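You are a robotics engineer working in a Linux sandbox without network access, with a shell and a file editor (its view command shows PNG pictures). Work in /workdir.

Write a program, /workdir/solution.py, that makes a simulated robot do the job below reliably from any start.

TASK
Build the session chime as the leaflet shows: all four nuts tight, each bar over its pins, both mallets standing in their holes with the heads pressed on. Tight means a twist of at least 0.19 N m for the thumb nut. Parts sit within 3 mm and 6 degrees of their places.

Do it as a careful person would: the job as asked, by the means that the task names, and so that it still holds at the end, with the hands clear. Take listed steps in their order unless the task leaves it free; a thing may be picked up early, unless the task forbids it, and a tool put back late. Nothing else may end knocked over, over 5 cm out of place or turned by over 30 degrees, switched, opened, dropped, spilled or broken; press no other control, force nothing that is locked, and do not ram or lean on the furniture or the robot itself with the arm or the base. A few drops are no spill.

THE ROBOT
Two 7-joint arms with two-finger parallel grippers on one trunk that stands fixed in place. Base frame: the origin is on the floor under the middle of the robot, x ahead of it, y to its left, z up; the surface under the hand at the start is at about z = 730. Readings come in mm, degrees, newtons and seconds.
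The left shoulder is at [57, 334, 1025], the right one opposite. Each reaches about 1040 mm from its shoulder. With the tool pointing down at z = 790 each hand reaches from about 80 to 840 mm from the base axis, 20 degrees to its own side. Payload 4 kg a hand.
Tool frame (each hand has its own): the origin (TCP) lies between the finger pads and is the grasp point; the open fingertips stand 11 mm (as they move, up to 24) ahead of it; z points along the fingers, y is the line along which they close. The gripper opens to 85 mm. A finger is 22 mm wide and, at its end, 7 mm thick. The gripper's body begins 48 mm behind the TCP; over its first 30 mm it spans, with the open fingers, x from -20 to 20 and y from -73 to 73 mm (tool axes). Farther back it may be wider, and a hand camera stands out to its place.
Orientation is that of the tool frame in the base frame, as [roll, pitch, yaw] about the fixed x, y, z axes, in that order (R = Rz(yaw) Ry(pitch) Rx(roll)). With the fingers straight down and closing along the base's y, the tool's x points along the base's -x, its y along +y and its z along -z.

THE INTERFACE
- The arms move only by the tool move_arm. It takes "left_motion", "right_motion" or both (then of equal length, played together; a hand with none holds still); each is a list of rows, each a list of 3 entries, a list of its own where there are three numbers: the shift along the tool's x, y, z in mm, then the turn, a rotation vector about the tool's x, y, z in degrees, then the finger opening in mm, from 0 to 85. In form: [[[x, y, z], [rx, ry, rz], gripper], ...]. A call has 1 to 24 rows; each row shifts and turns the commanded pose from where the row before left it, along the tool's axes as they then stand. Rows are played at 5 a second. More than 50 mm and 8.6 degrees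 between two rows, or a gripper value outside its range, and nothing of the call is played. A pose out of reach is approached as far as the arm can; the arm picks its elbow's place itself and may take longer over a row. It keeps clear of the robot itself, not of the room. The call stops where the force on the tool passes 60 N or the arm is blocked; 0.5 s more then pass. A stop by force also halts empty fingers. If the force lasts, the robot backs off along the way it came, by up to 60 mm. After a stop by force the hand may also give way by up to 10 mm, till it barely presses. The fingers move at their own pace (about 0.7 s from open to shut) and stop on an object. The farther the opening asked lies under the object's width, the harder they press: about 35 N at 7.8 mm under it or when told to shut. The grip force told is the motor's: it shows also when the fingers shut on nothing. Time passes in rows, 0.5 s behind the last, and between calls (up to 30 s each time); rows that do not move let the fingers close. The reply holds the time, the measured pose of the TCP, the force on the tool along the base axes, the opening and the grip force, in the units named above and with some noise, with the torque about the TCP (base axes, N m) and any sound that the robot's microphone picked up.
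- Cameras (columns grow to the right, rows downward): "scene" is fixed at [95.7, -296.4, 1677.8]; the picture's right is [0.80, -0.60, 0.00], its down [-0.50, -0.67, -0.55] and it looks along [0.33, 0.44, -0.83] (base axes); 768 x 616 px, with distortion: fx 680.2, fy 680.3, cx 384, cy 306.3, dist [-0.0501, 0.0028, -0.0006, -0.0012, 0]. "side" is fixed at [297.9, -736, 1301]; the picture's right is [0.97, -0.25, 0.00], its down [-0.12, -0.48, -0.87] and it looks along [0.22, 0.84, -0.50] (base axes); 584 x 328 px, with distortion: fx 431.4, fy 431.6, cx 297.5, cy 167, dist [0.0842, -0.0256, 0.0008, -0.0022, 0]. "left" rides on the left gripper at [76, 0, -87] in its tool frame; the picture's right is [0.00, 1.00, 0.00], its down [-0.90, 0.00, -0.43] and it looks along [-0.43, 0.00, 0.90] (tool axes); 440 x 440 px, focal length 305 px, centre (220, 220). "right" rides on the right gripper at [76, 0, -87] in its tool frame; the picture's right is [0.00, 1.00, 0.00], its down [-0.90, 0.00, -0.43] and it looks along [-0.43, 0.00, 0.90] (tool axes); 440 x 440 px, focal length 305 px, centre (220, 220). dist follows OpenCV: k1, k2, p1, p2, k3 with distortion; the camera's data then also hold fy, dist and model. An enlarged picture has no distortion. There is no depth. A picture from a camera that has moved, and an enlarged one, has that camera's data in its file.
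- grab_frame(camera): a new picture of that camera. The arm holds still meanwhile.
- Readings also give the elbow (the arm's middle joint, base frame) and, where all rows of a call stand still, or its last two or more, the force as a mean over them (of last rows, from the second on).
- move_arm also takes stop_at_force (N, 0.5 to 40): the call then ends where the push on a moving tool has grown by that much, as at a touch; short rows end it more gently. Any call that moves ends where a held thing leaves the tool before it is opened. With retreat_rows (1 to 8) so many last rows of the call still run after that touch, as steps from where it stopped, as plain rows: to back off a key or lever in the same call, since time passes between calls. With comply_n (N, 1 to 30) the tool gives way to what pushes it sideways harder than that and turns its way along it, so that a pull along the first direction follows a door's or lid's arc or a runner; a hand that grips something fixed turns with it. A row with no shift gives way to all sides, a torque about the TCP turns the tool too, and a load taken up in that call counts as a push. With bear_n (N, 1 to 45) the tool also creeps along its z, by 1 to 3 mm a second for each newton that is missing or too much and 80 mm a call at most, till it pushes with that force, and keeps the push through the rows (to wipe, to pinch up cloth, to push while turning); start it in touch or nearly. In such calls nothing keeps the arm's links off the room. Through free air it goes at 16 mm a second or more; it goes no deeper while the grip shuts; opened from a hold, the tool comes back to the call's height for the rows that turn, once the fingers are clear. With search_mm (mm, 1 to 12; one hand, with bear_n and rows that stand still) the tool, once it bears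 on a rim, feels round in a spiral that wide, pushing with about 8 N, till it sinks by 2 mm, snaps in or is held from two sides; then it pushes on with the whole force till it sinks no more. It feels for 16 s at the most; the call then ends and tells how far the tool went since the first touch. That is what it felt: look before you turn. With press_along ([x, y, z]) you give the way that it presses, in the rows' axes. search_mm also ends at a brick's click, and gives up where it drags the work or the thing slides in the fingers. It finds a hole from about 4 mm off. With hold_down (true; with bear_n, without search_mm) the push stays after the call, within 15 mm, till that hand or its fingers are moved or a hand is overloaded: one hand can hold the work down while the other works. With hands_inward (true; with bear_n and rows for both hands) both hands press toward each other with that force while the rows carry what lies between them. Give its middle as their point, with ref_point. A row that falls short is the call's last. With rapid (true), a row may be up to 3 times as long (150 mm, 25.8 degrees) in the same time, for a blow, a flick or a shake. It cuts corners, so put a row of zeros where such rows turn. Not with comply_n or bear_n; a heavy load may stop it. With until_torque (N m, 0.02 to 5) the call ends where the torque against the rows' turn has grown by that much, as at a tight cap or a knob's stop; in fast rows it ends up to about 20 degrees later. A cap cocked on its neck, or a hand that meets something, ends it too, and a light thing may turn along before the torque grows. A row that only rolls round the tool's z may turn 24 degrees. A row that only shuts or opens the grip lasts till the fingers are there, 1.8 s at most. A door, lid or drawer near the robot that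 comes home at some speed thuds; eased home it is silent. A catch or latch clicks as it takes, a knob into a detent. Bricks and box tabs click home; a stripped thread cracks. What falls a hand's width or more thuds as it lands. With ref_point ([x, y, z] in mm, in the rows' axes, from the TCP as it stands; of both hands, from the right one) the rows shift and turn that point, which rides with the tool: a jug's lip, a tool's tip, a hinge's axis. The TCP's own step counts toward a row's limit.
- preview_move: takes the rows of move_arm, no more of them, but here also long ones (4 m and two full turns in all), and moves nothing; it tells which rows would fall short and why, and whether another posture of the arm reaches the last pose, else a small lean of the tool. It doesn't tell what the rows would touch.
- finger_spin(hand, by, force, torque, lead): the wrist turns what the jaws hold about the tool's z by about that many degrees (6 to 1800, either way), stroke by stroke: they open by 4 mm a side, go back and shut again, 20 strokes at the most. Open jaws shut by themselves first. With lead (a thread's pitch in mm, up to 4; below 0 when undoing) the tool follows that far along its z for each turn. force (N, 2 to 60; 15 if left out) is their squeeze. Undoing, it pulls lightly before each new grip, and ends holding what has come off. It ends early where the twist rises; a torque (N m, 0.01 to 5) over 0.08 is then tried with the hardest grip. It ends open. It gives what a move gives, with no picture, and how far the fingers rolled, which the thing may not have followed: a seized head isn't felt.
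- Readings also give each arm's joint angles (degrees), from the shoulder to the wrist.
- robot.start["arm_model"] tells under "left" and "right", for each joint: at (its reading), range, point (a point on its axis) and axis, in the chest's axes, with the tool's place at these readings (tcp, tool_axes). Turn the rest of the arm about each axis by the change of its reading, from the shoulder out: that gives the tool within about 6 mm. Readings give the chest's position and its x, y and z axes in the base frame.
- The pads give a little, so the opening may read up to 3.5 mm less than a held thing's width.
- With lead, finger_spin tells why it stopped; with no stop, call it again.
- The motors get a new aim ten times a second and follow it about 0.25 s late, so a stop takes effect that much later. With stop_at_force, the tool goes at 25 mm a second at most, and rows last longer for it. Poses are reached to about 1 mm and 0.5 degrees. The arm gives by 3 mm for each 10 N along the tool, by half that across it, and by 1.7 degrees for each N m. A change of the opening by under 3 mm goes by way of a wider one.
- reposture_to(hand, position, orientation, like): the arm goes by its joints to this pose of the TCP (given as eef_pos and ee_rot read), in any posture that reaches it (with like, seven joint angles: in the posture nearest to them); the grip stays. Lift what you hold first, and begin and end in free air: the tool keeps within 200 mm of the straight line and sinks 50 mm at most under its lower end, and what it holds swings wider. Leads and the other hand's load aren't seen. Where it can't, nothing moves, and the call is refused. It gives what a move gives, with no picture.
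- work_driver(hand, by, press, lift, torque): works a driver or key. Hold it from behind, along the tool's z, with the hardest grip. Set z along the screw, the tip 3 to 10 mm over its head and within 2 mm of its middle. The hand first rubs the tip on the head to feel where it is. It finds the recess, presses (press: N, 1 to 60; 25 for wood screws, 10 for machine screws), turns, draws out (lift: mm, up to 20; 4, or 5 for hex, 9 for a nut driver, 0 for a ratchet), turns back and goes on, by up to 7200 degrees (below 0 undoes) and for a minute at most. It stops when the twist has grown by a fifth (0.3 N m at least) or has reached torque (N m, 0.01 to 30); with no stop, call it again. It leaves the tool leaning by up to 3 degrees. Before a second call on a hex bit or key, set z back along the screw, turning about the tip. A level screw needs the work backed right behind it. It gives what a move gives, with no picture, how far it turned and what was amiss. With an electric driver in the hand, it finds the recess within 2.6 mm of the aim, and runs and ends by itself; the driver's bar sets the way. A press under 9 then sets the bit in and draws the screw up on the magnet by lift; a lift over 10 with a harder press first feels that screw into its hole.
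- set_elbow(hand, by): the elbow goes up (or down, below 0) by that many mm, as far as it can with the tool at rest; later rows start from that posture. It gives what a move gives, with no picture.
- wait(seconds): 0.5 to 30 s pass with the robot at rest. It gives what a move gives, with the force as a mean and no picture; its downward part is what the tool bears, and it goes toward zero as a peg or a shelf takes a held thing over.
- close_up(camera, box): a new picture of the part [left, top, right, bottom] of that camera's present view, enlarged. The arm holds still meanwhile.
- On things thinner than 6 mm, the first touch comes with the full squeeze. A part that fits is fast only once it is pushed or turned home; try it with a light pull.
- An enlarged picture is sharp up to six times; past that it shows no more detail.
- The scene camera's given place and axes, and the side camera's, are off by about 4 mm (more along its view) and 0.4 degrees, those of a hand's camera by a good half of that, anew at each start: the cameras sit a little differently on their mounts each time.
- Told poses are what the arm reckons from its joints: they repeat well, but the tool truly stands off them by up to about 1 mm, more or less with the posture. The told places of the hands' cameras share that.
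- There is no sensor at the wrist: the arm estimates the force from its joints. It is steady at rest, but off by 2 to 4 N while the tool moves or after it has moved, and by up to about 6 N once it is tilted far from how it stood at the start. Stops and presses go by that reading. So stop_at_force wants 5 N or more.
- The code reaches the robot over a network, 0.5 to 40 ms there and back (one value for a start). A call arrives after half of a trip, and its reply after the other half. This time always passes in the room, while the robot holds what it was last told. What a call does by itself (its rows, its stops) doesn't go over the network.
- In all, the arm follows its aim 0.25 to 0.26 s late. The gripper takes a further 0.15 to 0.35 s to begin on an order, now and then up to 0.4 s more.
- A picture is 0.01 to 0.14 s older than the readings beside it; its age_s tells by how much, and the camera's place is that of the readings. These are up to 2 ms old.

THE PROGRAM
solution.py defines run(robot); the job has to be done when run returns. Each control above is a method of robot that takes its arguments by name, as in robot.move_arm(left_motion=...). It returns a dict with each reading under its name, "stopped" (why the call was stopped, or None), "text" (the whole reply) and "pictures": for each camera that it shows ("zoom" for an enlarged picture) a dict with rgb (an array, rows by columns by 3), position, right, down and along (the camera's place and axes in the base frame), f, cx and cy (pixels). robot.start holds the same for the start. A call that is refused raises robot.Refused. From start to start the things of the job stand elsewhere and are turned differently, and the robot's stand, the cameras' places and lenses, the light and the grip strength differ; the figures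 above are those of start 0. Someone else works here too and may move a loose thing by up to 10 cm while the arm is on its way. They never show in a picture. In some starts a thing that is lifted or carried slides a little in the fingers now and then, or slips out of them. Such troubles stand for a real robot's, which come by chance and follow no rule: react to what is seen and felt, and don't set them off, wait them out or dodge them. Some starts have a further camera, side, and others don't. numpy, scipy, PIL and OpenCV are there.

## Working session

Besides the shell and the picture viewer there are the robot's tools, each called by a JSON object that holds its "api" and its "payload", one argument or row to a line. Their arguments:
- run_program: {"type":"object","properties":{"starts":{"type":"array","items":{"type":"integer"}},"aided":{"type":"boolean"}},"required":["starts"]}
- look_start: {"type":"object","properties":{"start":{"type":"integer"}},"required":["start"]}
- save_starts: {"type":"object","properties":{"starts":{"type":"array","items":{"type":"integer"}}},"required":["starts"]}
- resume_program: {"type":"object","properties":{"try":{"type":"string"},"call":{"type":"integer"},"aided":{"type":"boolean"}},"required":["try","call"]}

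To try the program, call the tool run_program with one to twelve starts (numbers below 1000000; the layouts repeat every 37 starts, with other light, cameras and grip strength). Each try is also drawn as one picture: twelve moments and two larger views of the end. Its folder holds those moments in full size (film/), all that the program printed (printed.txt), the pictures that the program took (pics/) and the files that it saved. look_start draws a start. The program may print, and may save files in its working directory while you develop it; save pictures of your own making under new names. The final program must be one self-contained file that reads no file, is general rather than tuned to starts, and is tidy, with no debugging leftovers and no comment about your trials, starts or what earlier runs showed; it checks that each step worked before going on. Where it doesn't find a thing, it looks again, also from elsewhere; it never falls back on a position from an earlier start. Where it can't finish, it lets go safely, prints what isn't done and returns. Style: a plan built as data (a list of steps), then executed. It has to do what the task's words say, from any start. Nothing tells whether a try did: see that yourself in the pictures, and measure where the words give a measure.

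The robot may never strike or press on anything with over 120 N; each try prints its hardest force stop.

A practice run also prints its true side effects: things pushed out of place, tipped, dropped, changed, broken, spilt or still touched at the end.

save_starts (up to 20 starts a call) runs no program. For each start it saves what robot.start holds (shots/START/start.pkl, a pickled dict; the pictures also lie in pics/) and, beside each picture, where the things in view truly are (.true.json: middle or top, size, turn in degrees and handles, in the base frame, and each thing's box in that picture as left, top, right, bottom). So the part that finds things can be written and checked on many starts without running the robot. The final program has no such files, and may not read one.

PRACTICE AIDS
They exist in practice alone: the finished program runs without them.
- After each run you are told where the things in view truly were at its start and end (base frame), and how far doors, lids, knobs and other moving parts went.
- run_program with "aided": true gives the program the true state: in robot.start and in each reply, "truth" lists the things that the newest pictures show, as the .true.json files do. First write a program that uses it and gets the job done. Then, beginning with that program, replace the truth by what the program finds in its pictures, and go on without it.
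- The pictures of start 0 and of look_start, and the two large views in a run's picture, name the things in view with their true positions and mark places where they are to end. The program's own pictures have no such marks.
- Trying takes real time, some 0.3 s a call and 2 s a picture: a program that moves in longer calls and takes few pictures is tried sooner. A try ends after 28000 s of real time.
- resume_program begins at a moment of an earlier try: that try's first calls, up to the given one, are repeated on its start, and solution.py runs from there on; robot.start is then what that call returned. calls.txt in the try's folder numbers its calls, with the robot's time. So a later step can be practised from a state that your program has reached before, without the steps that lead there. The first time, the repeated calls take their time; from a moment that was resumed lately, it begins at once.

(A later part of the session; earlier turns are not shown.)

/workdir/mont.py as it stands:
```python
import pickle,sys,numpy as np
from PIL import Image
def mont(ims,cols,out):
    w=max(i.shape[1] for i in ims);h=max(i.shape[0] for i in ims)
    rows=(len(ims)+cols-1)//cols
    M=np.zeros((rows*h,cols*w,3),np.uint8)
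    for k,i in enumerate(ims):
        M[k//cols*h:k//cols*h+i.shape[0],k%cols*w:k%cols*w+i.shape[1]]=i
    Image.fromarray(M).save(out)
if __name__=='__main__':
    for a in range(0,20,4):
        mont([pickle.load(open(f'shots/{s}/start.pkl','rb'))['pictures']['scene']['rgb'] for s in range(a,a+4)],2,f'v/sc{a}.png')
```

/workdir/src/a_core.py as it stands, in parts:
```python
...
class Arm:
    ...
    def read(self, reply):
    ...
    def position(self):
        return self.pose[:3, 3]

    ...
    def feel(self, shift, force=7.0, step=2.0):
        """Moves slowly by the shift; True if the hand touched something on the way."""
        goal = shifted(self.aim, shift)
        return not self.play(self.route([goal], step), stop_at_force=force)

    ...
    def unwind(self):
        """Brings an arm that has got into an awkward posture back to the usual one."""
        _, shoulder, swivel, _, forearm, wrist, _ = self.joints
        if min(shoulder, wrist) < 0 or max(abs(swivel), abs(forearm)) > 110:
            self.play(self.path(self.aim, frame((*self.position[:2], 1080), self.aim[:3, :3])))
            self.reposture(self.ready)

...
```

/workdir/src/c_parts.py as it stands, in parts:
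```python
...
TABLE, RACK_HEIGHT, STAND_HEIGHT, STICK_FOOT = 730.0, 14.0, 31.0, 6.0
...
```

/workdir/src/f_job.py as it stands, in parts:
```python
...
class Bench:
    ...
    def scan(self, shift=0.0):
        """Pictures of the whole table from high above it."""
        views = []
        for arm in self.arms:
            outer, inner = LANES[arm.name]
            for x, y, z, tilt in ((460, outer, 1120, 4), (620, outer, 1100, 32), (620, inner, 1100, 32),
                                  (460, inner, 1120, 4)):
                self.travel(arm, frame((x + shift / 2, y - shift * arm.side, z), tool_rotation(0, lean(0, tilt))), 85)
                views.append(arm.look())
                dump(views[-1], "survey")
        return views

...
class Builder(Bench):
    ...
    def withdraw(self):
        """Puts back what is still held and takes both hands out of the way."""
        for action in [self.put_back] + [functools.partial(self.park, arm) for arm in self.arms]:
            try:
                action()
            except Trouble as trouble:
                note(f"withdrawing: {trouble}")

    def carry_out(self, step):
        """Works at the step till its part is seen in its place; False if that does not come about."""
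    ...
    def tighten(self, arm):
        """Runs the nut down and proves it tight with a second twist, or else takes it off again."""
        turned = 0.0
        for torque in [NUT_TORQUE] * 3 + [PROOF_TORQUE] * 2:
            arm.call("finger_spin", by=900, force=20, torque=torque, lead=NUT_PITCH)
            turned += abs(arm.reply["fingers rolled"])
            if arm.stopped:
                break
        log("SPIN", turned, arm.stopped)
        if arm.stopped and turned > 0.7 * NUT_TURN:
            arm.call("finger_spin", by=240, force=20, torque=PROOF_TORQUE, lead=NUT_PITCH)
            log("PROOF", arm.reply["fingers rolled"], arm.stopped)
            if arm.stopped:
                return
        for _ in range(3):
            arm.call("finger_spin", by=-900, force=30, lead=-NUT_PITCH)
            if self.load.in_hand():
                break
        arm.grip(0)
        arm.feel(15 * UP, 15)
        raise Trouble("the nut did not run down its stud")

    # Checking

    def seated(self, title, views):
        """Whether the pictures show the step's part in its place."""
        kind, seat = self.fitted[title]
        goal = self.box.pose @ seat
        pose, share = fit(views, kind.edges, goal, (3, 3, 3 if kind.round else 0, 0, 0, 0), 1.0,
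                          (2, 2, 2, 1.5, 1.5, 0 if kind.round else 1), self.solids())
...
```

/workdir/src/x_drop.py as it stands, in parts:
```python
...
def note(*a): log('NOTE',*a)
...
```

```bash
cd /workdir && sed -i "s/    if a\[0\] in ('GRIP',): print('  ',\*a)/    if a[0] in os.environ.get('L','').split(','): print('  ',*a)/" t18.py && tail -32 runs/021_start13/log.txt | cut -c1-150 | grep -v "way 3"
```

```text
  #1376 l [545.7, 36.0, 877.6] yaw -89.1 tilt 0.2 F [-0.7, -2.3, -0.3] w 85.2 el [340, 229, 1322] j [21, 45, -20, 73, 16, 64, 47] tw -58  
  #1377 l [535.8, 20.4, 877.6] yaw -144.5 tilt 0.1 F [0.3, -1.8, -0.3] w 85.2 el [359, 250, 1310] j [16, 48, -33, 73, 27, 66, 93] tw -111  
  #1378 l [536.2, 20.1, 877.1] yaw -144.4 tilt 0.1 F [0.6, -2.9, 0.2] w 85.2 el [337, 221, 1322] j [23, 45, -20, 73, 16, 64, 100] tw -111 set_elbow 
  #1380 l [511.2, 21.4, 878.2] yaw -34.5 tilt 0.1 F [0.2, -1.3, -0.1] w 85.2 el [279, 163, 1343] j [38, 41, 7, 79, -6, 60, 5] tw -0  
  #1382 l [518.8, -2.7, 878.2] yaw 75.5 tilt 0.2 F [-0.1, -2.6, -0.7] w 85.2 el [246, 86, 1313] j [54, 46, 35, 75, -27, 67, -92] tw 111  
  #1383 l [519.0, -2.8, 878.4] yaw 75.5 tilt 0.2 F [-0.6, -2.1, -0.2] w 85.2 el [265, 119, 1325] j [47, 44, 21, 75, -16, 64, -100] tw 111 set_elbow 
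LOCATE head 0.00 ([515.4, 6.3, 756.2], [118.2, 2.9, -135.1]) middle [526.3   6.6 754.7] tilt 82
GRIP mallet head 2 left ([534.0, 189.8, 787.3], [-34.5, 40.9, 81.5]) cost -78 tilt 13 roll 0 skew 0 bite 18.0 off 0 of 596
  way 5 z 878 margin 16
  #1385 l [470.0, 80.2, 878.6] yaw -65.1 tilt 0.3 F [-0.4, -3.2, -0.3] w 45.3 el [282, 251, 1374] j [21, 34, -16, 94, 11, 53, 24] tw -34  
  #1386 l [531.2, 163.1, 871.2] yaw -96.4 tilt 13.1 F [-0.8, -0.8, -1.0] w 45.3 el [321, 258, 1347] j [17, 40, -17, 86, 26, 63, 52] tw -62  
sight 0.47 ([1.8, 4.0, 2.2], [-6.2, 0.4, 5.4])
  #1388 l [531.7, 175.8, 827.2] yaw -88.1 tilt 13.1 F [0.5, -1.6, 0.6] w 45.3 el [341, 252, 1328] j [17, 44, -14, 88, 25, 59, 45] tw -54  
sight 0.47 ([-2.1, -2.9, -2.2], [3.8, -0.2, -3.3])
  #1390 l [532.8, 173.0, 827.3] yaw -93.0 tilt 13.1 F [-1.5, -0.9, -0.4] w 45.3 el [340, 252, 1329] j [17, 44, -15, 88, 27, 58, 48] tw -58  
  #1391 l [533.4, 179.9, 795.6] yaw -93.0 tilt 13.2 F [-0.9, -0.8, 0.5] w 45.3 el [354, 249, 1315] j [16, 47, -14, 90, 28, 54, 47] tw -57 {'stop_at_fo
sight 0.46 ([0.4, -2.1, 0.4], [-3.0, 0.2, 2.6])
  #1393 l [533.5, 179.8, 795.8] yaw -93.0 tilt 13.2 F [-0.8, -0.8, 0.4] w 26.7 el [354, 249, 1315] j [16, 47, -14, 90, 28, 54, 47] tw -57  
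  #1394 l [533.0, 179.9, 807.8] yaw -92.9 tilt 13.1 F [-1.3, -0.2, -1.5] w 26.7 el [348, 252, 1321] j [16, 45, -15, 90, 28, 55, 48] tw -58 {'stop_at_f
  #1395 l [533.5, 180.3, 825.8] yaw -93.0 tilt 13.1 F [-2.1, -1.0, -0.7] w 26.7 el [341, 256, 1330] j [16, 44, -15, 89, 27, 57, 49] tw -59  
held 0.52 ([-0.1, 1.2, 0.5], [-0.6, -1.4, 0.9]) H [-8.7, -0.6, 10.8]
NOTE mallet head 2: there is no free way for the hand
FAILED mallet head 2
NOTE there is no free way for the hand
NOTE withdrawing: there is no free way for the hand
NOTE withdrawing: there is no free way for the hand
```

```bash
cd /workdir && python3 - <<'E'
p='src/f_job.py';s=open(p).read()
s=s.replace("""            try:
                action()
            except Trouble as trouble:
                note(f"withdrawing: {trouble}")
""","""            for _ in range(3):
                try:
                    action()
                    break
                except Trouble as trouble:
                    note(f"withdrawing: {trouble}")
                    with contextlib.suppress(Trouble):
                        self.back_off()

    def back_off(self):
        \"\"\"Draws a hand that stands among the things back along its axis, by feel.\"\"\"
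        for arm in self.arms:
            if arm.position[2] < TABLE + 260:
                arm.feel(-40 * arm.aim[:3, 2], step=4)
""")
s=s.replace("""        for arm in self.arms:
            if isinstance(trouble, NoWay) and arm.position[2] < TABLE + 200:
                arm.feel(-40 * arm.aim[:3, 2], step=4)
            arm.unwind()
""","""        if isinstance(trouble, NoWay):
            self.back_off()
        for arm in self.arms:
            arm.unwind()
""")
open(p,'w').write(s)
E
./mk x_fast; cat dr.py
```

```text
import sys,re
for run in sys.argv[1:]:
    print('==',run);n=0;cur=None;rows=[]
    for l in open(f'/workdir/runs/{run}/log.txt'):
        m=re.match(r'\s+#(\d+) ',l)
        if m: n=int(m.group(1))
        l=l.strip()
        if l.startswith('STEP'): cur=[l[5:]];rows.append(cur)
        elif cur is None: continue
        elif l.startswith('DROP'): cur.append(f'#{n} D'+str([round(x) for x in eval(l[l.index('['):])]).replace(' ',''))
        elif l.startswith('LOCATE'):
            m=re.search(r' ([\d.]+) \(.*middle \[(.*)\] tilt (\d+)',l);s=float(m.group(1))
            if s>0.45: cur.append(f'L{s:.2f}@'+','.join('%.0f'%float(x) for x in m.group(2).split())+'t'+m.group(3))
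        elif l.startswith('NOTE') and 'dropped' not in l: cur.append(f'#{n} '+' '.join(l.split(': ')[-1].split()[-3:]))
        elif l.startswith(('FAILED','PULL','SET DOWN')): cur.append(l[:4])
    for r in rows:
        if len(r)>1:
            s=' | '.join(r); print(s[:330]+(' ..FAIL' if 'FAIL' in s[330:] else ''))
```

{"api": "run_program", "payload": {
  "starts": [3,7,12,13,16,19,45,54]
}}

```text
start 3: the program ran to its end; ended at 1142 s after 526 calls; force stops 0; side effects: none; picture: runs/022_start3/film.png
truly, at the start (base frame, mm): sound box middle [641.0, 132.0, 758.0], turned -90.0 degrees; pin rail middle [765.0, 165.0, 743.0], turned -89.0 degrees; pin rail middle [826.0, 109.0, 743.0], turned -96.0 degrees; red bar middle [656.0, 419.0, 747.0], turned 5.0 degrees; orange bar middle [781.0, 430.0, 747.0], turned 5.0 degrees; yellow bar middle [572.0, 411.0, 747.0], turned 5.0 degrees; green bar middle [823.0, 433.0, 747.0], turned 5.0 degrees; blue bar middle [698.0, 422.0, 747.0], turned 5.0 degrees; purple bar middle [614.0, 415.0, 747.0], turned 5.0 degrees; pink bar middle [1001.0, 412.0, 733.0], turned -22.0 degrees; mallet stick middle [644.0, -154.0, 809.0], turned 78.0 degrees; mallet stick middle [693.0, -164.0, 809.0], turned 78.0 degrees; thumb nut middle [513.0, 144.0, 737.0], turned -155.0 degrees; thumb nut middle [448.0, -95.0, 737.0], turned -149.0 degrees; thumb nut middle [839.0, -109.0, 737.0], turned -52.0 degrees; thumb nut middle [773.0, -188.0, 737.0], turned -89.0 degrees
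truly, at the end (base frame, mm): sound box middle [642.0, 133.0, 758.0], turned -90.0 degrees; pin rail middle [678.0, 152.0, 779.0], turned -93.0 degrees; pin rail middle [607.0, 152.0, 779.0], turned -87.0 degrees; red bar middle [643.0, 259.0, 783.0], turned -90.0 degrees; orange bar middle [642.0, 223.0, 783.0], turned 90.0 degrees; yellow bar middle [642.0, 188.0, 783.0], turned -90.0 degrees; green bar middle [643.0, 153.0, 783.0], turned 90.0 degrees; blue bar middle [643.0, 117.0, 783.0], turned -90.0 degrees; purple bar middle [642.0, 80.0, 783.0], turned -90.0 degrees; pink bar middle [643.0, 44.0, 783.0], turned -90.0 degrees; mallet stick middle [611.0, -35.0, 815.0], turned 76.0 degrees; mallet stick middle [671.0, -35.0, 815.0], turned -162.0 degrees; thumb nut middle [599.0, 297.0, 785.0], turned 157.0 degrees; thumb nut middle [686.0, 297.0, 791.0], turned 96.0 degrees; thumb nut middle [669.0, 5.0, 791.0], turned -153.0 degrees; thumb nut middle [614.0, 6.0, 791.0], turned 168.0 degrees
#180 thumb nut 4: the nut is not where it was
#359 pink bar: the left arm did not get there (out of reach)
#360 pink bar: the left arm did not get there (out of reach)
#365 pink bar: the pink bar had to be pulled into reach
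#386 pink bar: the pink bar had to be pulled into reach
fitted 17 real 1516 s cpu 66 elbows 540 -358 rss 410

start 7: the program ran to its end; ended at 1085 s after 504 calls; force stops 0; side effects: none; picture: runs/022_start7/film.png
truly, at the start (base frame, mm): sound box middle [537.0, -34.0, 758.0], turned -90.0 degrees; pin rail middle [673.0, 34.0, 743.0], turned -88.0 degrees; pin rail middle [721.0, -62.0, 743.0], turned -90.0 degrees; red bar middle [529.0, 303.0, 747.0], turned -3.0 degrees; orange bar middle [655.0, 298.0, 747.0], turned -3.0 degrees; yellow bar middle [445.0, 307.0, 747.0], turned -3.0 degrees; green bar middle [697.0, 296.0, 747.0], turned -3.0 degrees; blue bar middle [571.0, 302.0, 747.0], turned -3.0 degrees; purple bar middle [487.0, 305.0, 747.0], turned -3.0 degrees; pink bar middle [869.0, 180.0, 733.0], turned 84.0 degrees; mallet stick middle [630.0, -288.0, 809.0], turned 96.0 degrees; mallet stick middle [679.0, -283.0, 809.0], turned 96.0 degrees; thumb nut middle [623.0, -393.0, 737.0], turned -76.0 degrees; thumb nut middle [542.0, -278.0, 737.0], turned -69.0 degrees; thumb nut middle [315.0, -171.0, 737.0], turned -76.0 degrees; thumb nut middle [381.0, -58.0, 737.0], turned 34.0 degrees
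truly, at the end (base frame, mm): sound box middle [537.0, -34.0, 758.0], turned -90.0 degrees; pin rail middle [573.0, -15.0, 779.0], turned -93.0 degrees; pin rail middle [502.0, -15.0, 779.0], turned -87.0 degrees; red bar middle [536.0, 92.0, 783.0], turned 90.0 degrees; orange bar middle [536.0, 57.0, 783.0], turned 90.0 degrees; yellow bar middle [537.0, 20.0, 783.0], turned 90.0 degrees; green bar middle [537.0, -15.0, 783.0], turned 90.0 degrees; blue bar middle [537.0, -51.0, 783.0], turned 90.0 degrees; purple bar middle [537.0, -87.0, 783.0], turned 90.0 degrees; pink bar middle [537.0, -124.0, 783.0], turned 90.0 degrees; mallet stick middle [507.0, -203.0, 815.0], turned 60.0 degrees; mallet stick middle [568.0, -203.0, 815.0], turned 76.0 degrees; thumb nut middle [565.0, -161.0, 791.0], turned 123.0 degrees; thumb nut middle [509.0, -161.0, 791.0], turned 132.0 degrees; thumb nut middle [580.0, 130.0, 791.0], turned -171.0 degrees; thumb nut middle [494.0, 130.0, 785.0], turned 51.0 degrees
#100 thumb nut 1: the nut is not where it was
#163 thumb nut 2: the right arm did not get there (stopped in row 9 (right hand): the held thin
#379 pink bar: the pink bar had to be pulled into reach
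fitted 17 real 1458 s cpu 62 elbows 389 -431 rss 403

start 12: the program ran to its end; ended at 1013 s after 464 calls; force stops 0; side effects: none; picture: runs/022_start12/film.png
truly, at the start (base frame, mm): sound box middle [433.0, 2.0, 758.0], turned -162.0 degrees; pin rail middle [669.0, -14.0, 743.0], turned -88.0 degrees; pin rail middle [712.0, -54.0, 743.0], turned -91.0 degrees; red bar middle [488.0, 317.0, 747.0], turned -26.0 degrees; orange bar middle [602.0, 262.0, 747.0], turned -26.0 degrees; yellow bar middle [413.0, 354.0, 747.0], turned -26.0 degrees; green bar middle [640.0, 244.0, 747.0], turned -26.0 degrees; blue bar middle [526.0, 299.0, 747.0], turned -26.0 degrees; purple bar middle [451.0, 336.0, 747.0], turned -26.0 degrees; pink bar middle [564.0, 281.0, 747.0], turned -26.0 degrees; mallet stick middle [602.0, -276.0, 809.0], turned 70.0 degrees; mallet stick middle [649.0, -293.0, 809.0], turned 70.0 degrees; thumb nut middle [430.0, -239.0, 737.0], turned -49.0 degrees; thumb nut middle [365.0, -312.0, 737.0], turned -59.0 degrees; thumb nut middle [717.0, -293.0, 737.0], turned -58.0 degrees; thumb nut middle [821.0, -285.0, 737.0], turned 0.0 degrees
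truly, at the end (base frame, mm): sound box middle [434.0, 2.0, 758.0], turned -162.0 degrees; pin rail middle [463.0, -26.0, 779.0], turned -165.0 degrees; pin rail middle [441.0, 41.0, 779.0], turned 22.0 degrees; red bar middle [555.0, 42.0, 783.0], turned -162.0 degrees; orange bar middle [521.0, 31.0, 783.0], turned -162.0 degrees; yellow bar middle [487.0, 20.0, 783.0], turned -162.0 degrees; green bar middle [453.0, 8.0, 783.0], turned -162.0 degrees; blue bar middle [419.0, -3.0, 783.0], turned -162.0 degrees; purple bar middle [384.0, -15.0, 783.0], turned -162.0 degrees; pink bar middle [350.0, -27.0, 783.0], turned -162.0 degrees; mallet stick middle [264.0, -23.0, 815.0], turned 173.0 degrees; mallet stick middle [283.0, -80.0, 815.0], turned 84.0 degrees; thumb nut middle [576.0, 95.0, 785.0], turned -56.0 degrees; thumb nut middle [603.0, 13.0, 791.0], turned -179.0 degrees; thumb nut middle [304.0, -12.0, 791.0], turned -168.0 degrees; thumb nut middle [322.0, -65.0, 791.0], turned -2.0 degrees
#79 rail 2: the rail is not where it was
fitted 17 real 1441 s cpu 54 elbows 356 -486 rss 416

start 13: the program ran to its end; ended at 1083 s after 487 calls; force stops 0; side effects: none; picture: runs/022_start13/film.png
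truly, at the start (base frame, mm): sound box middle [578.0, 27.0, 758.0], turned 92.0 degrees; pin rail middle [716.0, 5.0, 743.0], turned -101.0 degrees; pin rail middle [437.0, 93.0, 743.0], turned 94.0 degrees; red bar middle [582.0, 357.0, 747.0], turned 3.0 degrees; orange bar middle [708.0, 364.0, 747.0], turned 3.0 degrees; yellow bar middle [499.0, 353.0, 747.0], turned 3.0 degrees; green bar middle [750.0, 367.0, 747.0], turned 3.0 degrees; blue bar middle [624.0, 360.0, 747.0], turned 3.0 degrees; purple bar middle [540.0, 355.0, 747.0], turned 3.0 degrees; pink bar middle [666.0, 362.0, 747.0], turned 3.0 degrees; mallet stick middle [706.0, -258.0, 809.0], turned 80.0 degrees; mallet stick middle [755.0, -267.0, 809.0], turned 80.0 degrees; thumb nut middle [586.0, -232.0, 737.0], turned -172.0 degrees; thumb nut middle [645.0, -234.0, 737.0], turned 104.0 degrees; thumb nut middle [816.0, -285.0, 737.0], turned 146.0 degrees; thumb nut middle [507.0, -254.0, 737.0], turned -36.0 degrees
truly, at the end (base frame, mm): sound box middle [578.0, 27.0, 758.0], turned 92.0 degrees; pin rail middle [615.0, 9.0, 779.0], turned -85.0 degrees; pin rail middle [543.0, 7.0, 779.0], turned 89.0 degrees; red bar middle [583.0, -100.0, 783.0], turned 92.0 degrees; orange bar middle [582.0, -64.0, 783.0], turned 92.0 degrees; yellow bar middle [580.0, -29.0, 783.0], turned 92.0 degrees; green bar middle [579.0, 7.0, 783.0], turned 92.0 degrees; blue bar middle [578.0, 43.0, 783.0], turned 92.0 degrees; purple bar middle [576.0, 79.0, 783.0], turned 92.0 degrees; pink bar middle [574.0, 116.0, 783.0], turned 92.0 degrees; mallet stick middle [602.0, 197.0, 815.0], turned 141.0 degrees; mallet stick middle [542.0, 194.0, 815.0], turned 122.0 degrees; thumb nut middle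 [601.0, 155.0, 785.0], turned -155.0 degrees; thumb nut middle [627.0, -136.0, 791.0], turned -7.0 degrees; thumb nut middle [540.0, -139.0, 791.0], turned 35.0 degrees; thumb nut middle [545.0, 153.0, 791.0], turned -164.0 degrees
fitted 17 real 1548 s cpu 59 elbows 397 -400 rss 412

start 16: the program ran to its end; ended at 917 s after 432 calls; force stops 0; side effects: none; picture: runs/022_start16/film.png
truly, at the start (base frame, mm): sound box middle [552.0, 27.0, 758.0], turned -93.0 degrees; pin rail middle [652.0, -10.0, 743.0], turned -91.0 degrees; pin rail middle [716.0, 65.0, 743.0], turned -81.0 degrees; red bar middle [475.0, 342.0, 747.0], turned 7.0 degrees; orange bar middle [600.0, 357.0, 747.0], turned 7.0 degrees; yellow bar middle [391.0, 331.0, 747.0], turned 7.0 degrees; green bar middle [641.0, 362.0, 747.0], turned 7.0 degrees; blue bar middle [516.0, 347.0, 747.0], turned 7.0 degrees; purple bar middle [433.0, 336.0, 747.0], turned 7.0 degrees; pink bar middle [558.0, 352.0, 747.0], turned 7.0 degrees; mallet stick middle [655.0, -264.0, 809.0], turned 98.0 degrees; mallet stick middle [704.0, -257.0, 809.0], turned 98.0 degrees; thumb nut middle [423.0, -127.0, 737.0], turned 173.0 degrees; thumb nut middle [488.0, -241.0, 737.0], turned 176.0 degrees; thumb nut middle [736.0, -376.0, 737.0], turned -174.0 degrees; thumb nut middle [720.0, -138.0, 737.0], turned 170.0 degrees
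truly, at the end (base frame, mm): sound box middle [551.0, 27.0, 758.0], turned -92.0 degrees; pin rail middle [516.0, 46.0, 779.0], turned -89.0 degrees; pin rail middle [587.0, 44.0, 779.0], turned -95.0 degrees; red bar middle [556.0, 154.0, 783.0], turned 88.0 degrees; orange bar middle [554.0, 118.0, 783.0], turned 88.0 degrees; yellow bar middle [553.0, 82.0, 783.0], turned 88.0 degrees; green bar middle [552.0, 46.0, 783.0], turned 88.0 degrees; blue bar middle [551.0, 10.0, 783.0], turned 88.0 degrees; purple bar middle [549.0, -26.0, 783.0], turned 88.0 degrees; pink bar middle [547.0, -63.0, 783.0], turned 88.0 degrees; mallet stick middle [514.0, -140.0, 815.0], turned 133.0 degrees; mallet stick middle [573.0, -143.0, 815.0], turned 134.0 degrees; thumb nut middle [514.0, 193.0, 785.0], turned 170.0 degrees; thumb nut middle [601.0, 189.0, 791.0], turned 90.0 degrees; thumb nut middle [573.0, -102.0, 791.0], turned 111.0 degrees; thumb nut middle [518.0, -99.0, 791.0], turned 91.0 degrees
fitted 17 real 1277 s cpu 47 elbows 422 -356 rss 411

start 19: the program ran to its end; ended at 950 s after 438 calls; force stops 0; side effects: none; picture: runs/022_start19/film.png
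truly, at the start (base frame, mm): sound box middle [545.0, 61.0, 758.0], turned -90.0 degrees; pin rail middle [663.0, -31.0, 743.0], turned -91.0 degrees; pin rail middle [711.0, 60.0, 743.0], turned -87.0 degrees; red bar middle [463.0, 389.0, 747.0], turned 21.0 degrees; orange bar middle [580.0, 434.0, 747.0], turned 21.0 degrees; yellow bar middle [384.0, 359.0, 747.0], turned 21.0 degrees; green bar middle [619.0, 449.0, 747.0], turned 21.0 degrees; blue bar middle [502.0, 404.0, 747.0], turned 21.0 degrees; purple bar middle [423.0, 374.0, 747.0], turned 21.0 degrees; pink bar middle [697.0, 311.0, 733.0], turned 19.0 degrees; mallet stick middle [511.0, -226.0, 809.0], turned 67.0 degrees; mallet stick middle [557.0, -246.0, 809.0], turned 67.0 degrees; thumb nut middle [338.0, -14.0, 737.0], turned 176.0 degrees; thumb nut middle [626.0, -305.0, 737.0], turned 36.0 degrees; thumb nut middle [412.0, -256.0, 737.0], turned 80.0 degrees; thumb nut middle [683.0, -254.0, 737.0], turned -39.0 degrees
truly, at the end (base frame, mm): sound box middle [545.0, 62.0, 758.0], turned -90.0 degrees; pin rail middle [581.0, 81.0, 779.0], turned -93.0 degrees; pin rail middle [510.0, 81.0, 779.0], turned -87.0 degrees; red bar middle [546.0, 190.0, 783.0], turned 90.0 degrees; orange bar middle [546.0, 152.0, 783.0], turned 90.0 degrees; yellow bar middle [545.0, 118.0, 783.0], turned 90.0 degrees; green bar middle [546.0, 81.0, 783.0], turned 90.0 degrees; blue bar middle [546.0, 45.0, 783.0], turned 90.0 degrees; purple bar middle [545.0, 9.0, 783.0], turned 90.0 degrees; pink bar middle [545.0, -27.0, 783.0], turned 90.0 degrees; mallet stick middle [576.0, -106.0, 815.0], turned 82.0 degrees; mallet stick middle [516.0, -106.0, 815.0], turned 132.0 degrees; thumb nut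 middle [589.0, 227.0, 785.0], turned 148.0 degrees; thumb nut middle [518.0, -65.0, 791.0], turned -115.0 degrees; thumb nut middle [502.0, 227.0, 791.0], turned 69.0 degrees; thumb nut middle [573.0, -65.0, 791.0], turned -104.0 degrees
#151 thumb nut 3: the nut is not where it was
fitted 17 real 1375 s cpu 48 elbows 421 -370 rss 404

start 45: the program ran to its end; ended at 973 s after 444 calls; force stops 0; side effects: none; picture: runs/022_start45/film.png
truly, at the start (base frame, mm): sound box middle [395.0, 69.0, 758.0], turned 49.0 degrees; pin rail middle [634.0, 136.0, 743.0], turned 75.0 degrees; pin rail middle [734.0, 46.0, 743.0], turned -88.0 degrees; red bar middle [545.0, 388.0, 747.0], turned 19.0 degrees; orange bar middle [665.0, 429.0, 747.0], turned 19.0 degrees; yellow bar middle [466.0, 361.0, 747.0], turned 19.0 degrees; green bar middle [704.0, 442.0, 747.0], turned 19.0 degrees; blue bar middle [585.0, 402.0, 747.0], turned 19.0 degrees; purple bar middle [505.0, 375.0, 747.0], turned 19.0 degrees; pink bar middle [841.0, 375.0, 733.0], turned 152.0 degrees; mallet stick middle [573.0, -173.0, 809.0], turned 91.0 degrees; mallet stick middle [623.0, -172.0, 809.0], turned 91.0 degrees; thumb nut middle [467.0, -273.0, 737.0], turned 35.0 degrees; thumb nut middle [748.0, -264.0, 737.0], turned -147.0 degrees; thumb nut middle [669.0, -300.0, 737.0], turned 152.0 degrees; thumb nut middle [515.0, -190.0, 737.0], turned -140.0 degrees
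truly, at the end (base frame, mm): sound box middle [395.0, 70.0, 758.0], turned 49.0 degrees; pin rail middle [357.0, 80.0, 779.0], turned -134.0 degrees; pin rail middle [409.0, 32.0, 779.0], turned -128.0 degrees; red bar middle [311.0, -24.0, 783.0], turned 48.0 degrees; orange bar middle [334.0, 1.0, 783.0], turned 48.0 degrees; yellow bar middle [358.0, 29.0, 783.0], turned 48.0 degrees; green bar middle [382.0, 56.0, 783.0], turned 48.0 degrees; blue bar middle [406.0, 82.0, 783.0], turned 48.0 degrees; purple bar middle [431.0, 110.0, 783.0], turned 49.0 degrees; pink bar middle [454.0, 137.0, 783.0], turned 48.0 degrees; mallet stick middle [485.0, 216.0, 815.0], turned 161.0 degrees; mallet stick middle [529.0, 176.0, 815.0], turned 162.0 degrees; thumb nut middle [459.0, 184.0, 785.0], turned 22.0 degrees; thumb nut middle [500.0, 147.0, 791.0], turned 135.0 degrees; thumb nut middle [254.0, -24.0, 791.0], turned 32.0 degrees; thumb nut middle [319.0, -82.0, 791.0], turned 99.0 degrees
#312 pink bar: the pink bar had to be pulled into reach
fitted 17 real 1383 s cpu 57 elbows 463 -366 rss 407

start 54: the program ran to its end; ended at 1096 s after 328 calls; force stops 0; side effects: pressed on wall right with the arm or base; picture: runs/022_start54/film.png
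truly, at the start (base frame, mm): sound box middle [506.0, 30.0, 758.0], turned 95.0 degrees; pin rail middle [662.0, 29.0, 743.0], turned 72.0 degrees; pin rail middle [762.0, 5.0, 743.0], turned -94.0 degrees; red bar middle [556.0, 359.0, 747.0], turned -4.0 degrees; orange bar middle [682.0, 350.0, 747.0], turned -4.0 degrees; yellow bar middle [473.0, 365.0, 747.0], turned -4.0 degrees; green bar middle [724.0, 347.0, 747.0], turned -4.0 degrees; blue bar middle [598.0, 356.0, 747.0], turned -4.0 degrees; purple bar middle [514.0, 362.0, 747.0], turned -4.0 degrees; pink bar middle [946.0, 247.0, 733.0], turned 141.0 degrees; mallet stick middle [685.0, -219.0, 809.0], turned 95.0 degrees; mallet stick middle [735.0, -214.0, 809.0], turned 95.0 degrees; thumb nut middle [680.0, -297.0, 737.0], turned 79.0 degrees; thumb nut middle [565.0, -234.0, 737.0], turned -75.0 degrees; thumb nut middle [732.0, -308.0, 737.0], turned -16.0 degrees; thumb nut middle [733.0, -360.0, 737.0], turned -173.0 degrees
truly, at the end (base frame, mm): sound box middle [504.0, 30.0, 758.0], turned 96.0 degrees; pin rail middle [471.0, 9.0, 779.0], turned 93.0 degrees; pin rail middle [542.0, 16.0, 779.0], turned 99.0 degrees; red bar middle [556.0, 359.0, 747.0], turned -4.0 degrees; orange bar middle [682.0, 350.0, 747.0], turned -4.0 degrees; yellow bar middle [473.0, 365.0, 747.0], turned -4.0 degrees; blue bar middle [598.0, 356.0, 747.0], turned -4.0 degrees; purple bar middle [514.0, 362.0, 747.0], turned -4.0 degrees; mallet stick middle [685.0, -219.0, 809.0], turned 95.0 degrees; mallet stick middle [735.0, -214.0, 809.0], turned 95.0 degrees; thumb nut middle [518.0, 160.0, 785.0], turned 149.0 degrees; thumb nut middle [565.0, -234.0, 737.0], turned -75.0 degrees; thumb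 nut middle [732.0, -308.0, 737.0], turned -19.0 degrees; thumb nut middle [733.0, -360.0, 737.0], turned -173.0 degrees; mallet head middle [442.0, -348.0, 741.0], turned -136.0 degrees; mallet head middle [507.0, -367.0, 741.0], turned -166.0 degrees
#148 thumb nut 1: the nut did not run down its stud
#150 thumb nut 1: the right arm did not get there (stopped in row 7 (right hand): the held thin
#247 thumb nut 1: the left arm did not get there (stopped in row 20 (left hand): the arm was bl
#268 thumb nut 1: the box is not where it was
#302 thumb nut 1: the box is not where it was
#318 thumb nut 1: the part has slid too far in the fingers
#318 not done: thumb nut 1
fitted 2 real 1543 s cpu 99 elbows 569 -357 rss 566
```

```bash
cd /workdir; grep -h "SPIN\|PROOF" runs/022_*/log.txt | cut -c1-110; cat cy.py | head -20; python3 cy.py 022_start54 125 160 | cut -c1-260
```

```text
SPIN 2153.0 the twist at the wrist rose to the torque asked for
PROOF 1.0 the twist at the wrist rose to the torque asked for
SPIN 2361.0 the twist at the wrist rose to the torque asked for
PROOF 22.0 the twist at the wrist rose to the torque asked for
SPIN 2150.0 the twist at the wrist rose to the torque asked for
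PROOF 2.0 the twist at the wrist rose to the torque asked for
SPIN 2183.0 the twist at the wrist rose to the torque asked for
PROOF 2.0 the twist at the wrist rose to the torque asked for
SPIN 2192.0 the twist at the wrist rose to the torque asked for
PROOF 1.0 the twist at the wrist rose to the torque asked for
SPIN 2163.0 the twist at the wrist rose to the torque asked for
PROOF 22.0 the twist at the wrist rose to the torque asked for
SPIN 2306.0 the twist at the wrist rose to the torque asked for
PROOF 240.0 None
SPIN 2141.0 the twist at the wrist rose to the torque asked for
PROOF 29.0 the twist at the wrist rose to the torque asked for
import sys,re
run,a,b=sys.argv[1],int(sys.argv[2]),int(sys.argv[3]);w=int(sys.argv[4]) if len(sys.argv)>4 else 150
n=0
for l in open(f'/workdir/runs/{run}/log.txt'):
    m=re.match(r'\s+#(\d+) ',l)
    if m: n=int(m.group(1))
    if a<=n<=b and not l.startswith(('  way','glimpse')):
        l=l.rstrip().replace(', ',',').replace('np.float64','')
        l=re.sub(r' el \[[^]]*\] j \[[^]]*\] tw -?\d+','',l).replace("{'stop_at_force': ",'{').strip()
        print(l[:w])
#125 r [679.1,-296.4,782.7] yaw -41.5 tilt 0.3 F [0.3,0.6,0.1] w 42.8
sight 0.96 ([-0.4,-0.1,0.0],[-0.0,-0.0,-0.0])
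#127 r [679.3,-297.0,783.1] yaw -41.5 tilt 0.3 F [-0.3,0.1,1.0] w 42.8
#128 r [678.8,-297.2,758.1] yaw -41.5 tilt 0.3 F [0.2,1.3,-0.1] w 42.8 {7.0}
sight 0.97 ([-0.0,0.0,-0.1],[-0.0,-0.0,0.0])
#130 r [678.7,-297.1,758.1] yaw -41.5 tilt 0.3 F [0.0,0.8,0.3] w 24.8
#131 r [679.5,-297.0,770.0] yaw -41.5 tilt 0.3 F [-0.4,0.6,0.4] w 24.8 {20}
#132 r [678.9,-297.3,787.7] yaw -41.5 tilt 0.3 F [-0.6,-0.4,-1.4] w 24.8
held 0.97 ([0.2,0.5,-0.3],[-0.7,0.1,0.0]) H [0.4,-0.1,12.9]
#134 r [469.2,-68.7,888.5] yaw 11.5 tilt 0.4 F [-0.1,1.6,-0.8] w 24.8
#135 r [523.0,158.4,839.3] yaw 50.0 tilt 0.6 F [-0.4,0.5,-0.9] w 24.8
held 0.96 ([-0.0,0.0,0.0],[-0.2,-0.1,0.0]) H [0.3,-0.1,12.9]
box check 0.37 ([0.9,-0.3,-0.0],[0.0,0.0,-0.1])
#137 r [522.9,159.4,816.4] yaw 50.0 tilt 0.6 F [-0.8,0.2,-0.4] w 24.8
#138 r [522.8,159.0,812.1] yaw 50.0 tilt 0.6 F [-0.5,1.3,1.2] w 24.8 {7.0} stopped in row 10 (right hand): the force on the tool changed by as much as
INSERT left 0.2 [ 0.02 -0.29]
#139 r [522.8,159.0,808.8] yaw -120.7 tilt 0.7 F [-0.5,1.2,-0.8] w 38.4 finger_spin  fingers rolled: 890.0 strokes: 6
#140 r [522.7,158.9,805.6] yaw -120.9 tilt 0.6 F [0.1,-0.3,0.1] w 37.2 finger_spin  fingers rolled: 900.0 strokes: 6
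#141 r [524.8,157.8,804.7] yaw -41.3 tilt 0.6 F [1.1,0.0,1.0] w 37.2 finger_spin  fingers rolled: 514.0 strokes: 7
#142 r [523.9,158.3,804.0] yaw -43.3 tilt 0.5 F [0.5,0.8,0.4] w 37.2 finger_spin the twist at the wrist rose to the torque asked for
SPIN 2306.0 the twist at the wrist rose to the torque asked for
#143 r [523.0,159.3,803.0] yaw -102.8 tilt 0.7 F [-0.7,1.9,-0.3] w 36.8 finger_spin  fingers rolled: 240.0 strokes: 2
PROOF 240.0 None
#144 r [523.0,159.1,804.1] yaw 24.6 tilt 0.7 F [-0.2,1.0,0.4] w 37.6 finger_spin it turns too hard,or the strokes slip,at about 0.32 N m
#145 r [518.3,159.5,808.6] yaw -135.9 tilt 1.1 F [0.2,0.1,-0.5] w 37.6 finger_spin  fingers rolled: -741.0 strokes: 6
#146 r [516.4,157.3,809.1] yaw -136.4 tilt 1.8 F [0.2,0.7,-0.1] w 37.6 finger_spin  fingers rolled: -420.0 strokes: 8
#147 r [516.4,157.3,809.2] yaw -136.4 tilt 1.8 F [-0.2,0.5,1.2] w 24.4
#148 r [516.5,157.4,821.6] yaw -136.4 tilt 1.7 F [-0.7,-0.7,-7.5] w 24.4 {15}
NOTE thumb nut 1: the nut did not run down its stud
SET DOWN ([630.0,90.0,745.0],[-0.0,-0.0,152.4]) upright
#149 r [516.2,157.5,822.0] yaw -136.3 tilt 1.7 F [0.5,-0.3,-5.8] w 24.4 set_elbow
#150 r [559.1,131.7,843.1] yaw -163.1 tilt 1.3 F [0.4,0.3,-0.2] w 0.0  stopped in row 7 (right hand): the held thing left the tool; the commanded pose
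SHORT ([82.4,3.2,-63.2],[-0.7,-1.5,-44.4]) ['stopped in row 7 (right hand): the held thing left the tool; the commanded pose is now the measured one']
NOTE thumb nut 1: the right arm did not get there (stopped in row 7 (right hand): the held thing left the tool; the commanded pose is now the measured
#151 r [507.5,-179.0,1079.4] yaw 71.1 tilt 0.4 F [-0.1,1.5,-0.8] w 0.0
#152 r [501.4,-332.6,1079.5] yaw 0.1 tilt 0.3 F [-0.3,0.9,0.1] w 0.0
#153 r [714.9,-420.1,1285.3] yaw 0.1 tilt 60.0 F [-1.7,0.9,-3.1] w 0.0
#154 l [499.1,334.6,1081.2] yaw -0.0 tilt 0.3 F [-1.0,-0.1,0.9] w 85.2
#155 l [540.5,102.8,1026.5] yaw -122.1 tilt 0.1 F [-0.8,-0.8,1.3] w 85.2
#157 l [591.3,118.9,1028.1] yaw -22.1 tilt 0.1 F [-2.2,1.0,-0.2] w 85.2
#159 l [566.6,165.0,1027.3] yaw 77.7 tilt 0.1 F [-1.2,-1.3,-0.7] w 85.2
```

```bash
cd /workdir && for r in 022_start54 022_start3 022_start45 018_start3 018_start8; do echo == $r; grep -B1 -A1 -E " el \[-?[0-9]+, (4[7-9][0-9]|5[0-9][0-9])," runs/$r/log.txt | sed -E 's/ F \[[^]]*\]//; s/, /,/g' | cut -c1-175 | grep -v "^--\|way" | head -12; done; python3 cy.py 022_start54 236 249 120 | tail -14
```

```text
== 022_start54
  #247 l [198.0,499.6,911.0] yaw -50.3 tilt 8.4 w 85.2 el [-43,569,1356] j [64,-39,83,132,39,69,45] tw -96  stopped in row 20 (left hand): the arm was blocked (upper arm on so
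SHORT ([21.8,14.8,-0.1],[1.2,-2.8,-10.1]) ['the left upper arm leant on something,up to 157 N','hardest press of base,trunk or arm so far: 155 N','stops so far: 1','stopped in
NOTE thumb nut 1: the left arm did not get there (stopped in row 20 (left hand): the arm was blocked (upper arm on something outside); the commanded pose is now the measured o
  #248 l [198.5,500.0,1079.9] yaw -50.4 tilt 8.1 w 85.2 el [-80,510,1378] j [50,-34,58,108,24,98,54] tw -97   hardest press of base,trunk or arm so far: 155 N stops so far: 1
  #249 l [500.4,333.5,1079.6] yaw -0.1 tilt 0.2 w 85.2 el [189,336,1425] j [0,18,0,79,0,83,1] tw 0 reposture_to  hardest press of base,trunk or arm so far: 155 N stops so far:
== 022_start3
  #403 l [898.7,435.5,830.3] yaw -35.5 tilt 46.1 w 46.0 el [413,538,1118] j [-30,78,-42,35,0,46,63] tw -81  
  #404 l [899.3,434.9,801.6] yaw -35.5 tilt 46.2 w 46.0 el [417,540,1101] j [-30,80,-42,36,0,44,65] tw -83  
  #405 l [899.2,435.1,800.6] yaw -35.5 tilt 46.1 w 46.0 el [439,480,1131] j [-21,76,-4,36,-46,50,82] tw -83 set_elbow 
sight 0.97 ([-0.2,-0.1,0.0],[-0.0,0.0,-0.0])
== 022_start45
== 018_start3
== 018_start8
#236 l [251.9,148.5,910.3] yaw -43.9 tilt 10.1 F [-0.6,0.1,-0.8] w 85.2
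#238 l [256.8,122.9,907.2] yaw 66.1 tilt 9.9 F [-2.9,-1.1,0.2] w 85.2
LOCATE nut 0.00 ([240.8,143.5,774.1],[-132.4,-0.7,121.3]) middle [248.3 143.5 774.8] tilt 95
#240 l [265.1,143.1,907.4] yaw -107.9 tilt 2.0 F [-1.7,-0.3,-1.2] w 85.2
#241 l [238.0,174.9,877.1] yaw -155.3 tilt 0.2 F [0.7,-0.4,-0.8] w 85.2
#243 l [227.7,163.8,877.6] yaw -45.2 tilt 9.6 F [-0.9,-1.0,0.1] w 85.2
#245 l [217.3,153.5,876.0] yaw 64.8 tilt 0.0 F [-0.9,-0.9,-0.5] w 85.2
LOCATE nut 0.00 ([223.2,171.2,768.5],[-2.7,92.0,2.7]) middle [215.8 170.8 768.8] tilt 92
#247 l [198.0,499.6,911.0] yaw -50.3 tilt 8.4 F [-1.2,0.3,-1.1] w 85.2  stopped in row 20 (left hand): the arm was block
SHORT ([21.8,14.8,-0.1],[1.2,-2.8,-10.1]) ['the left upper arm leant on something,up to 157 N','hardest press of base,tr
NOTE thumb nut 1: the left arm did not get there (stopped in row 20 (left hand): the arm was blocked (upper arm on somet
#248 l [198.5,500.0,1079.9] yaw -50.4 tilt 8.1 F [-2.6,-0.4,-1.4] w 85.2   hardest press of base,trunk or arm so far: 15
#249 l [500.4,333.5,1079.6] yaw -0.1 tilt 0.2 F [-1.1,0.0,-1.1] w 85.2 reposture_to  hardest press of base,trunk or arm 
GRIP thumb nut 1 right ([733.4,-307.5,744.9],[0.0,0.0,0.0]) cost 18 tilt 0 roll 0 skew 0 bite 10.0 off 0 of 3626
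```

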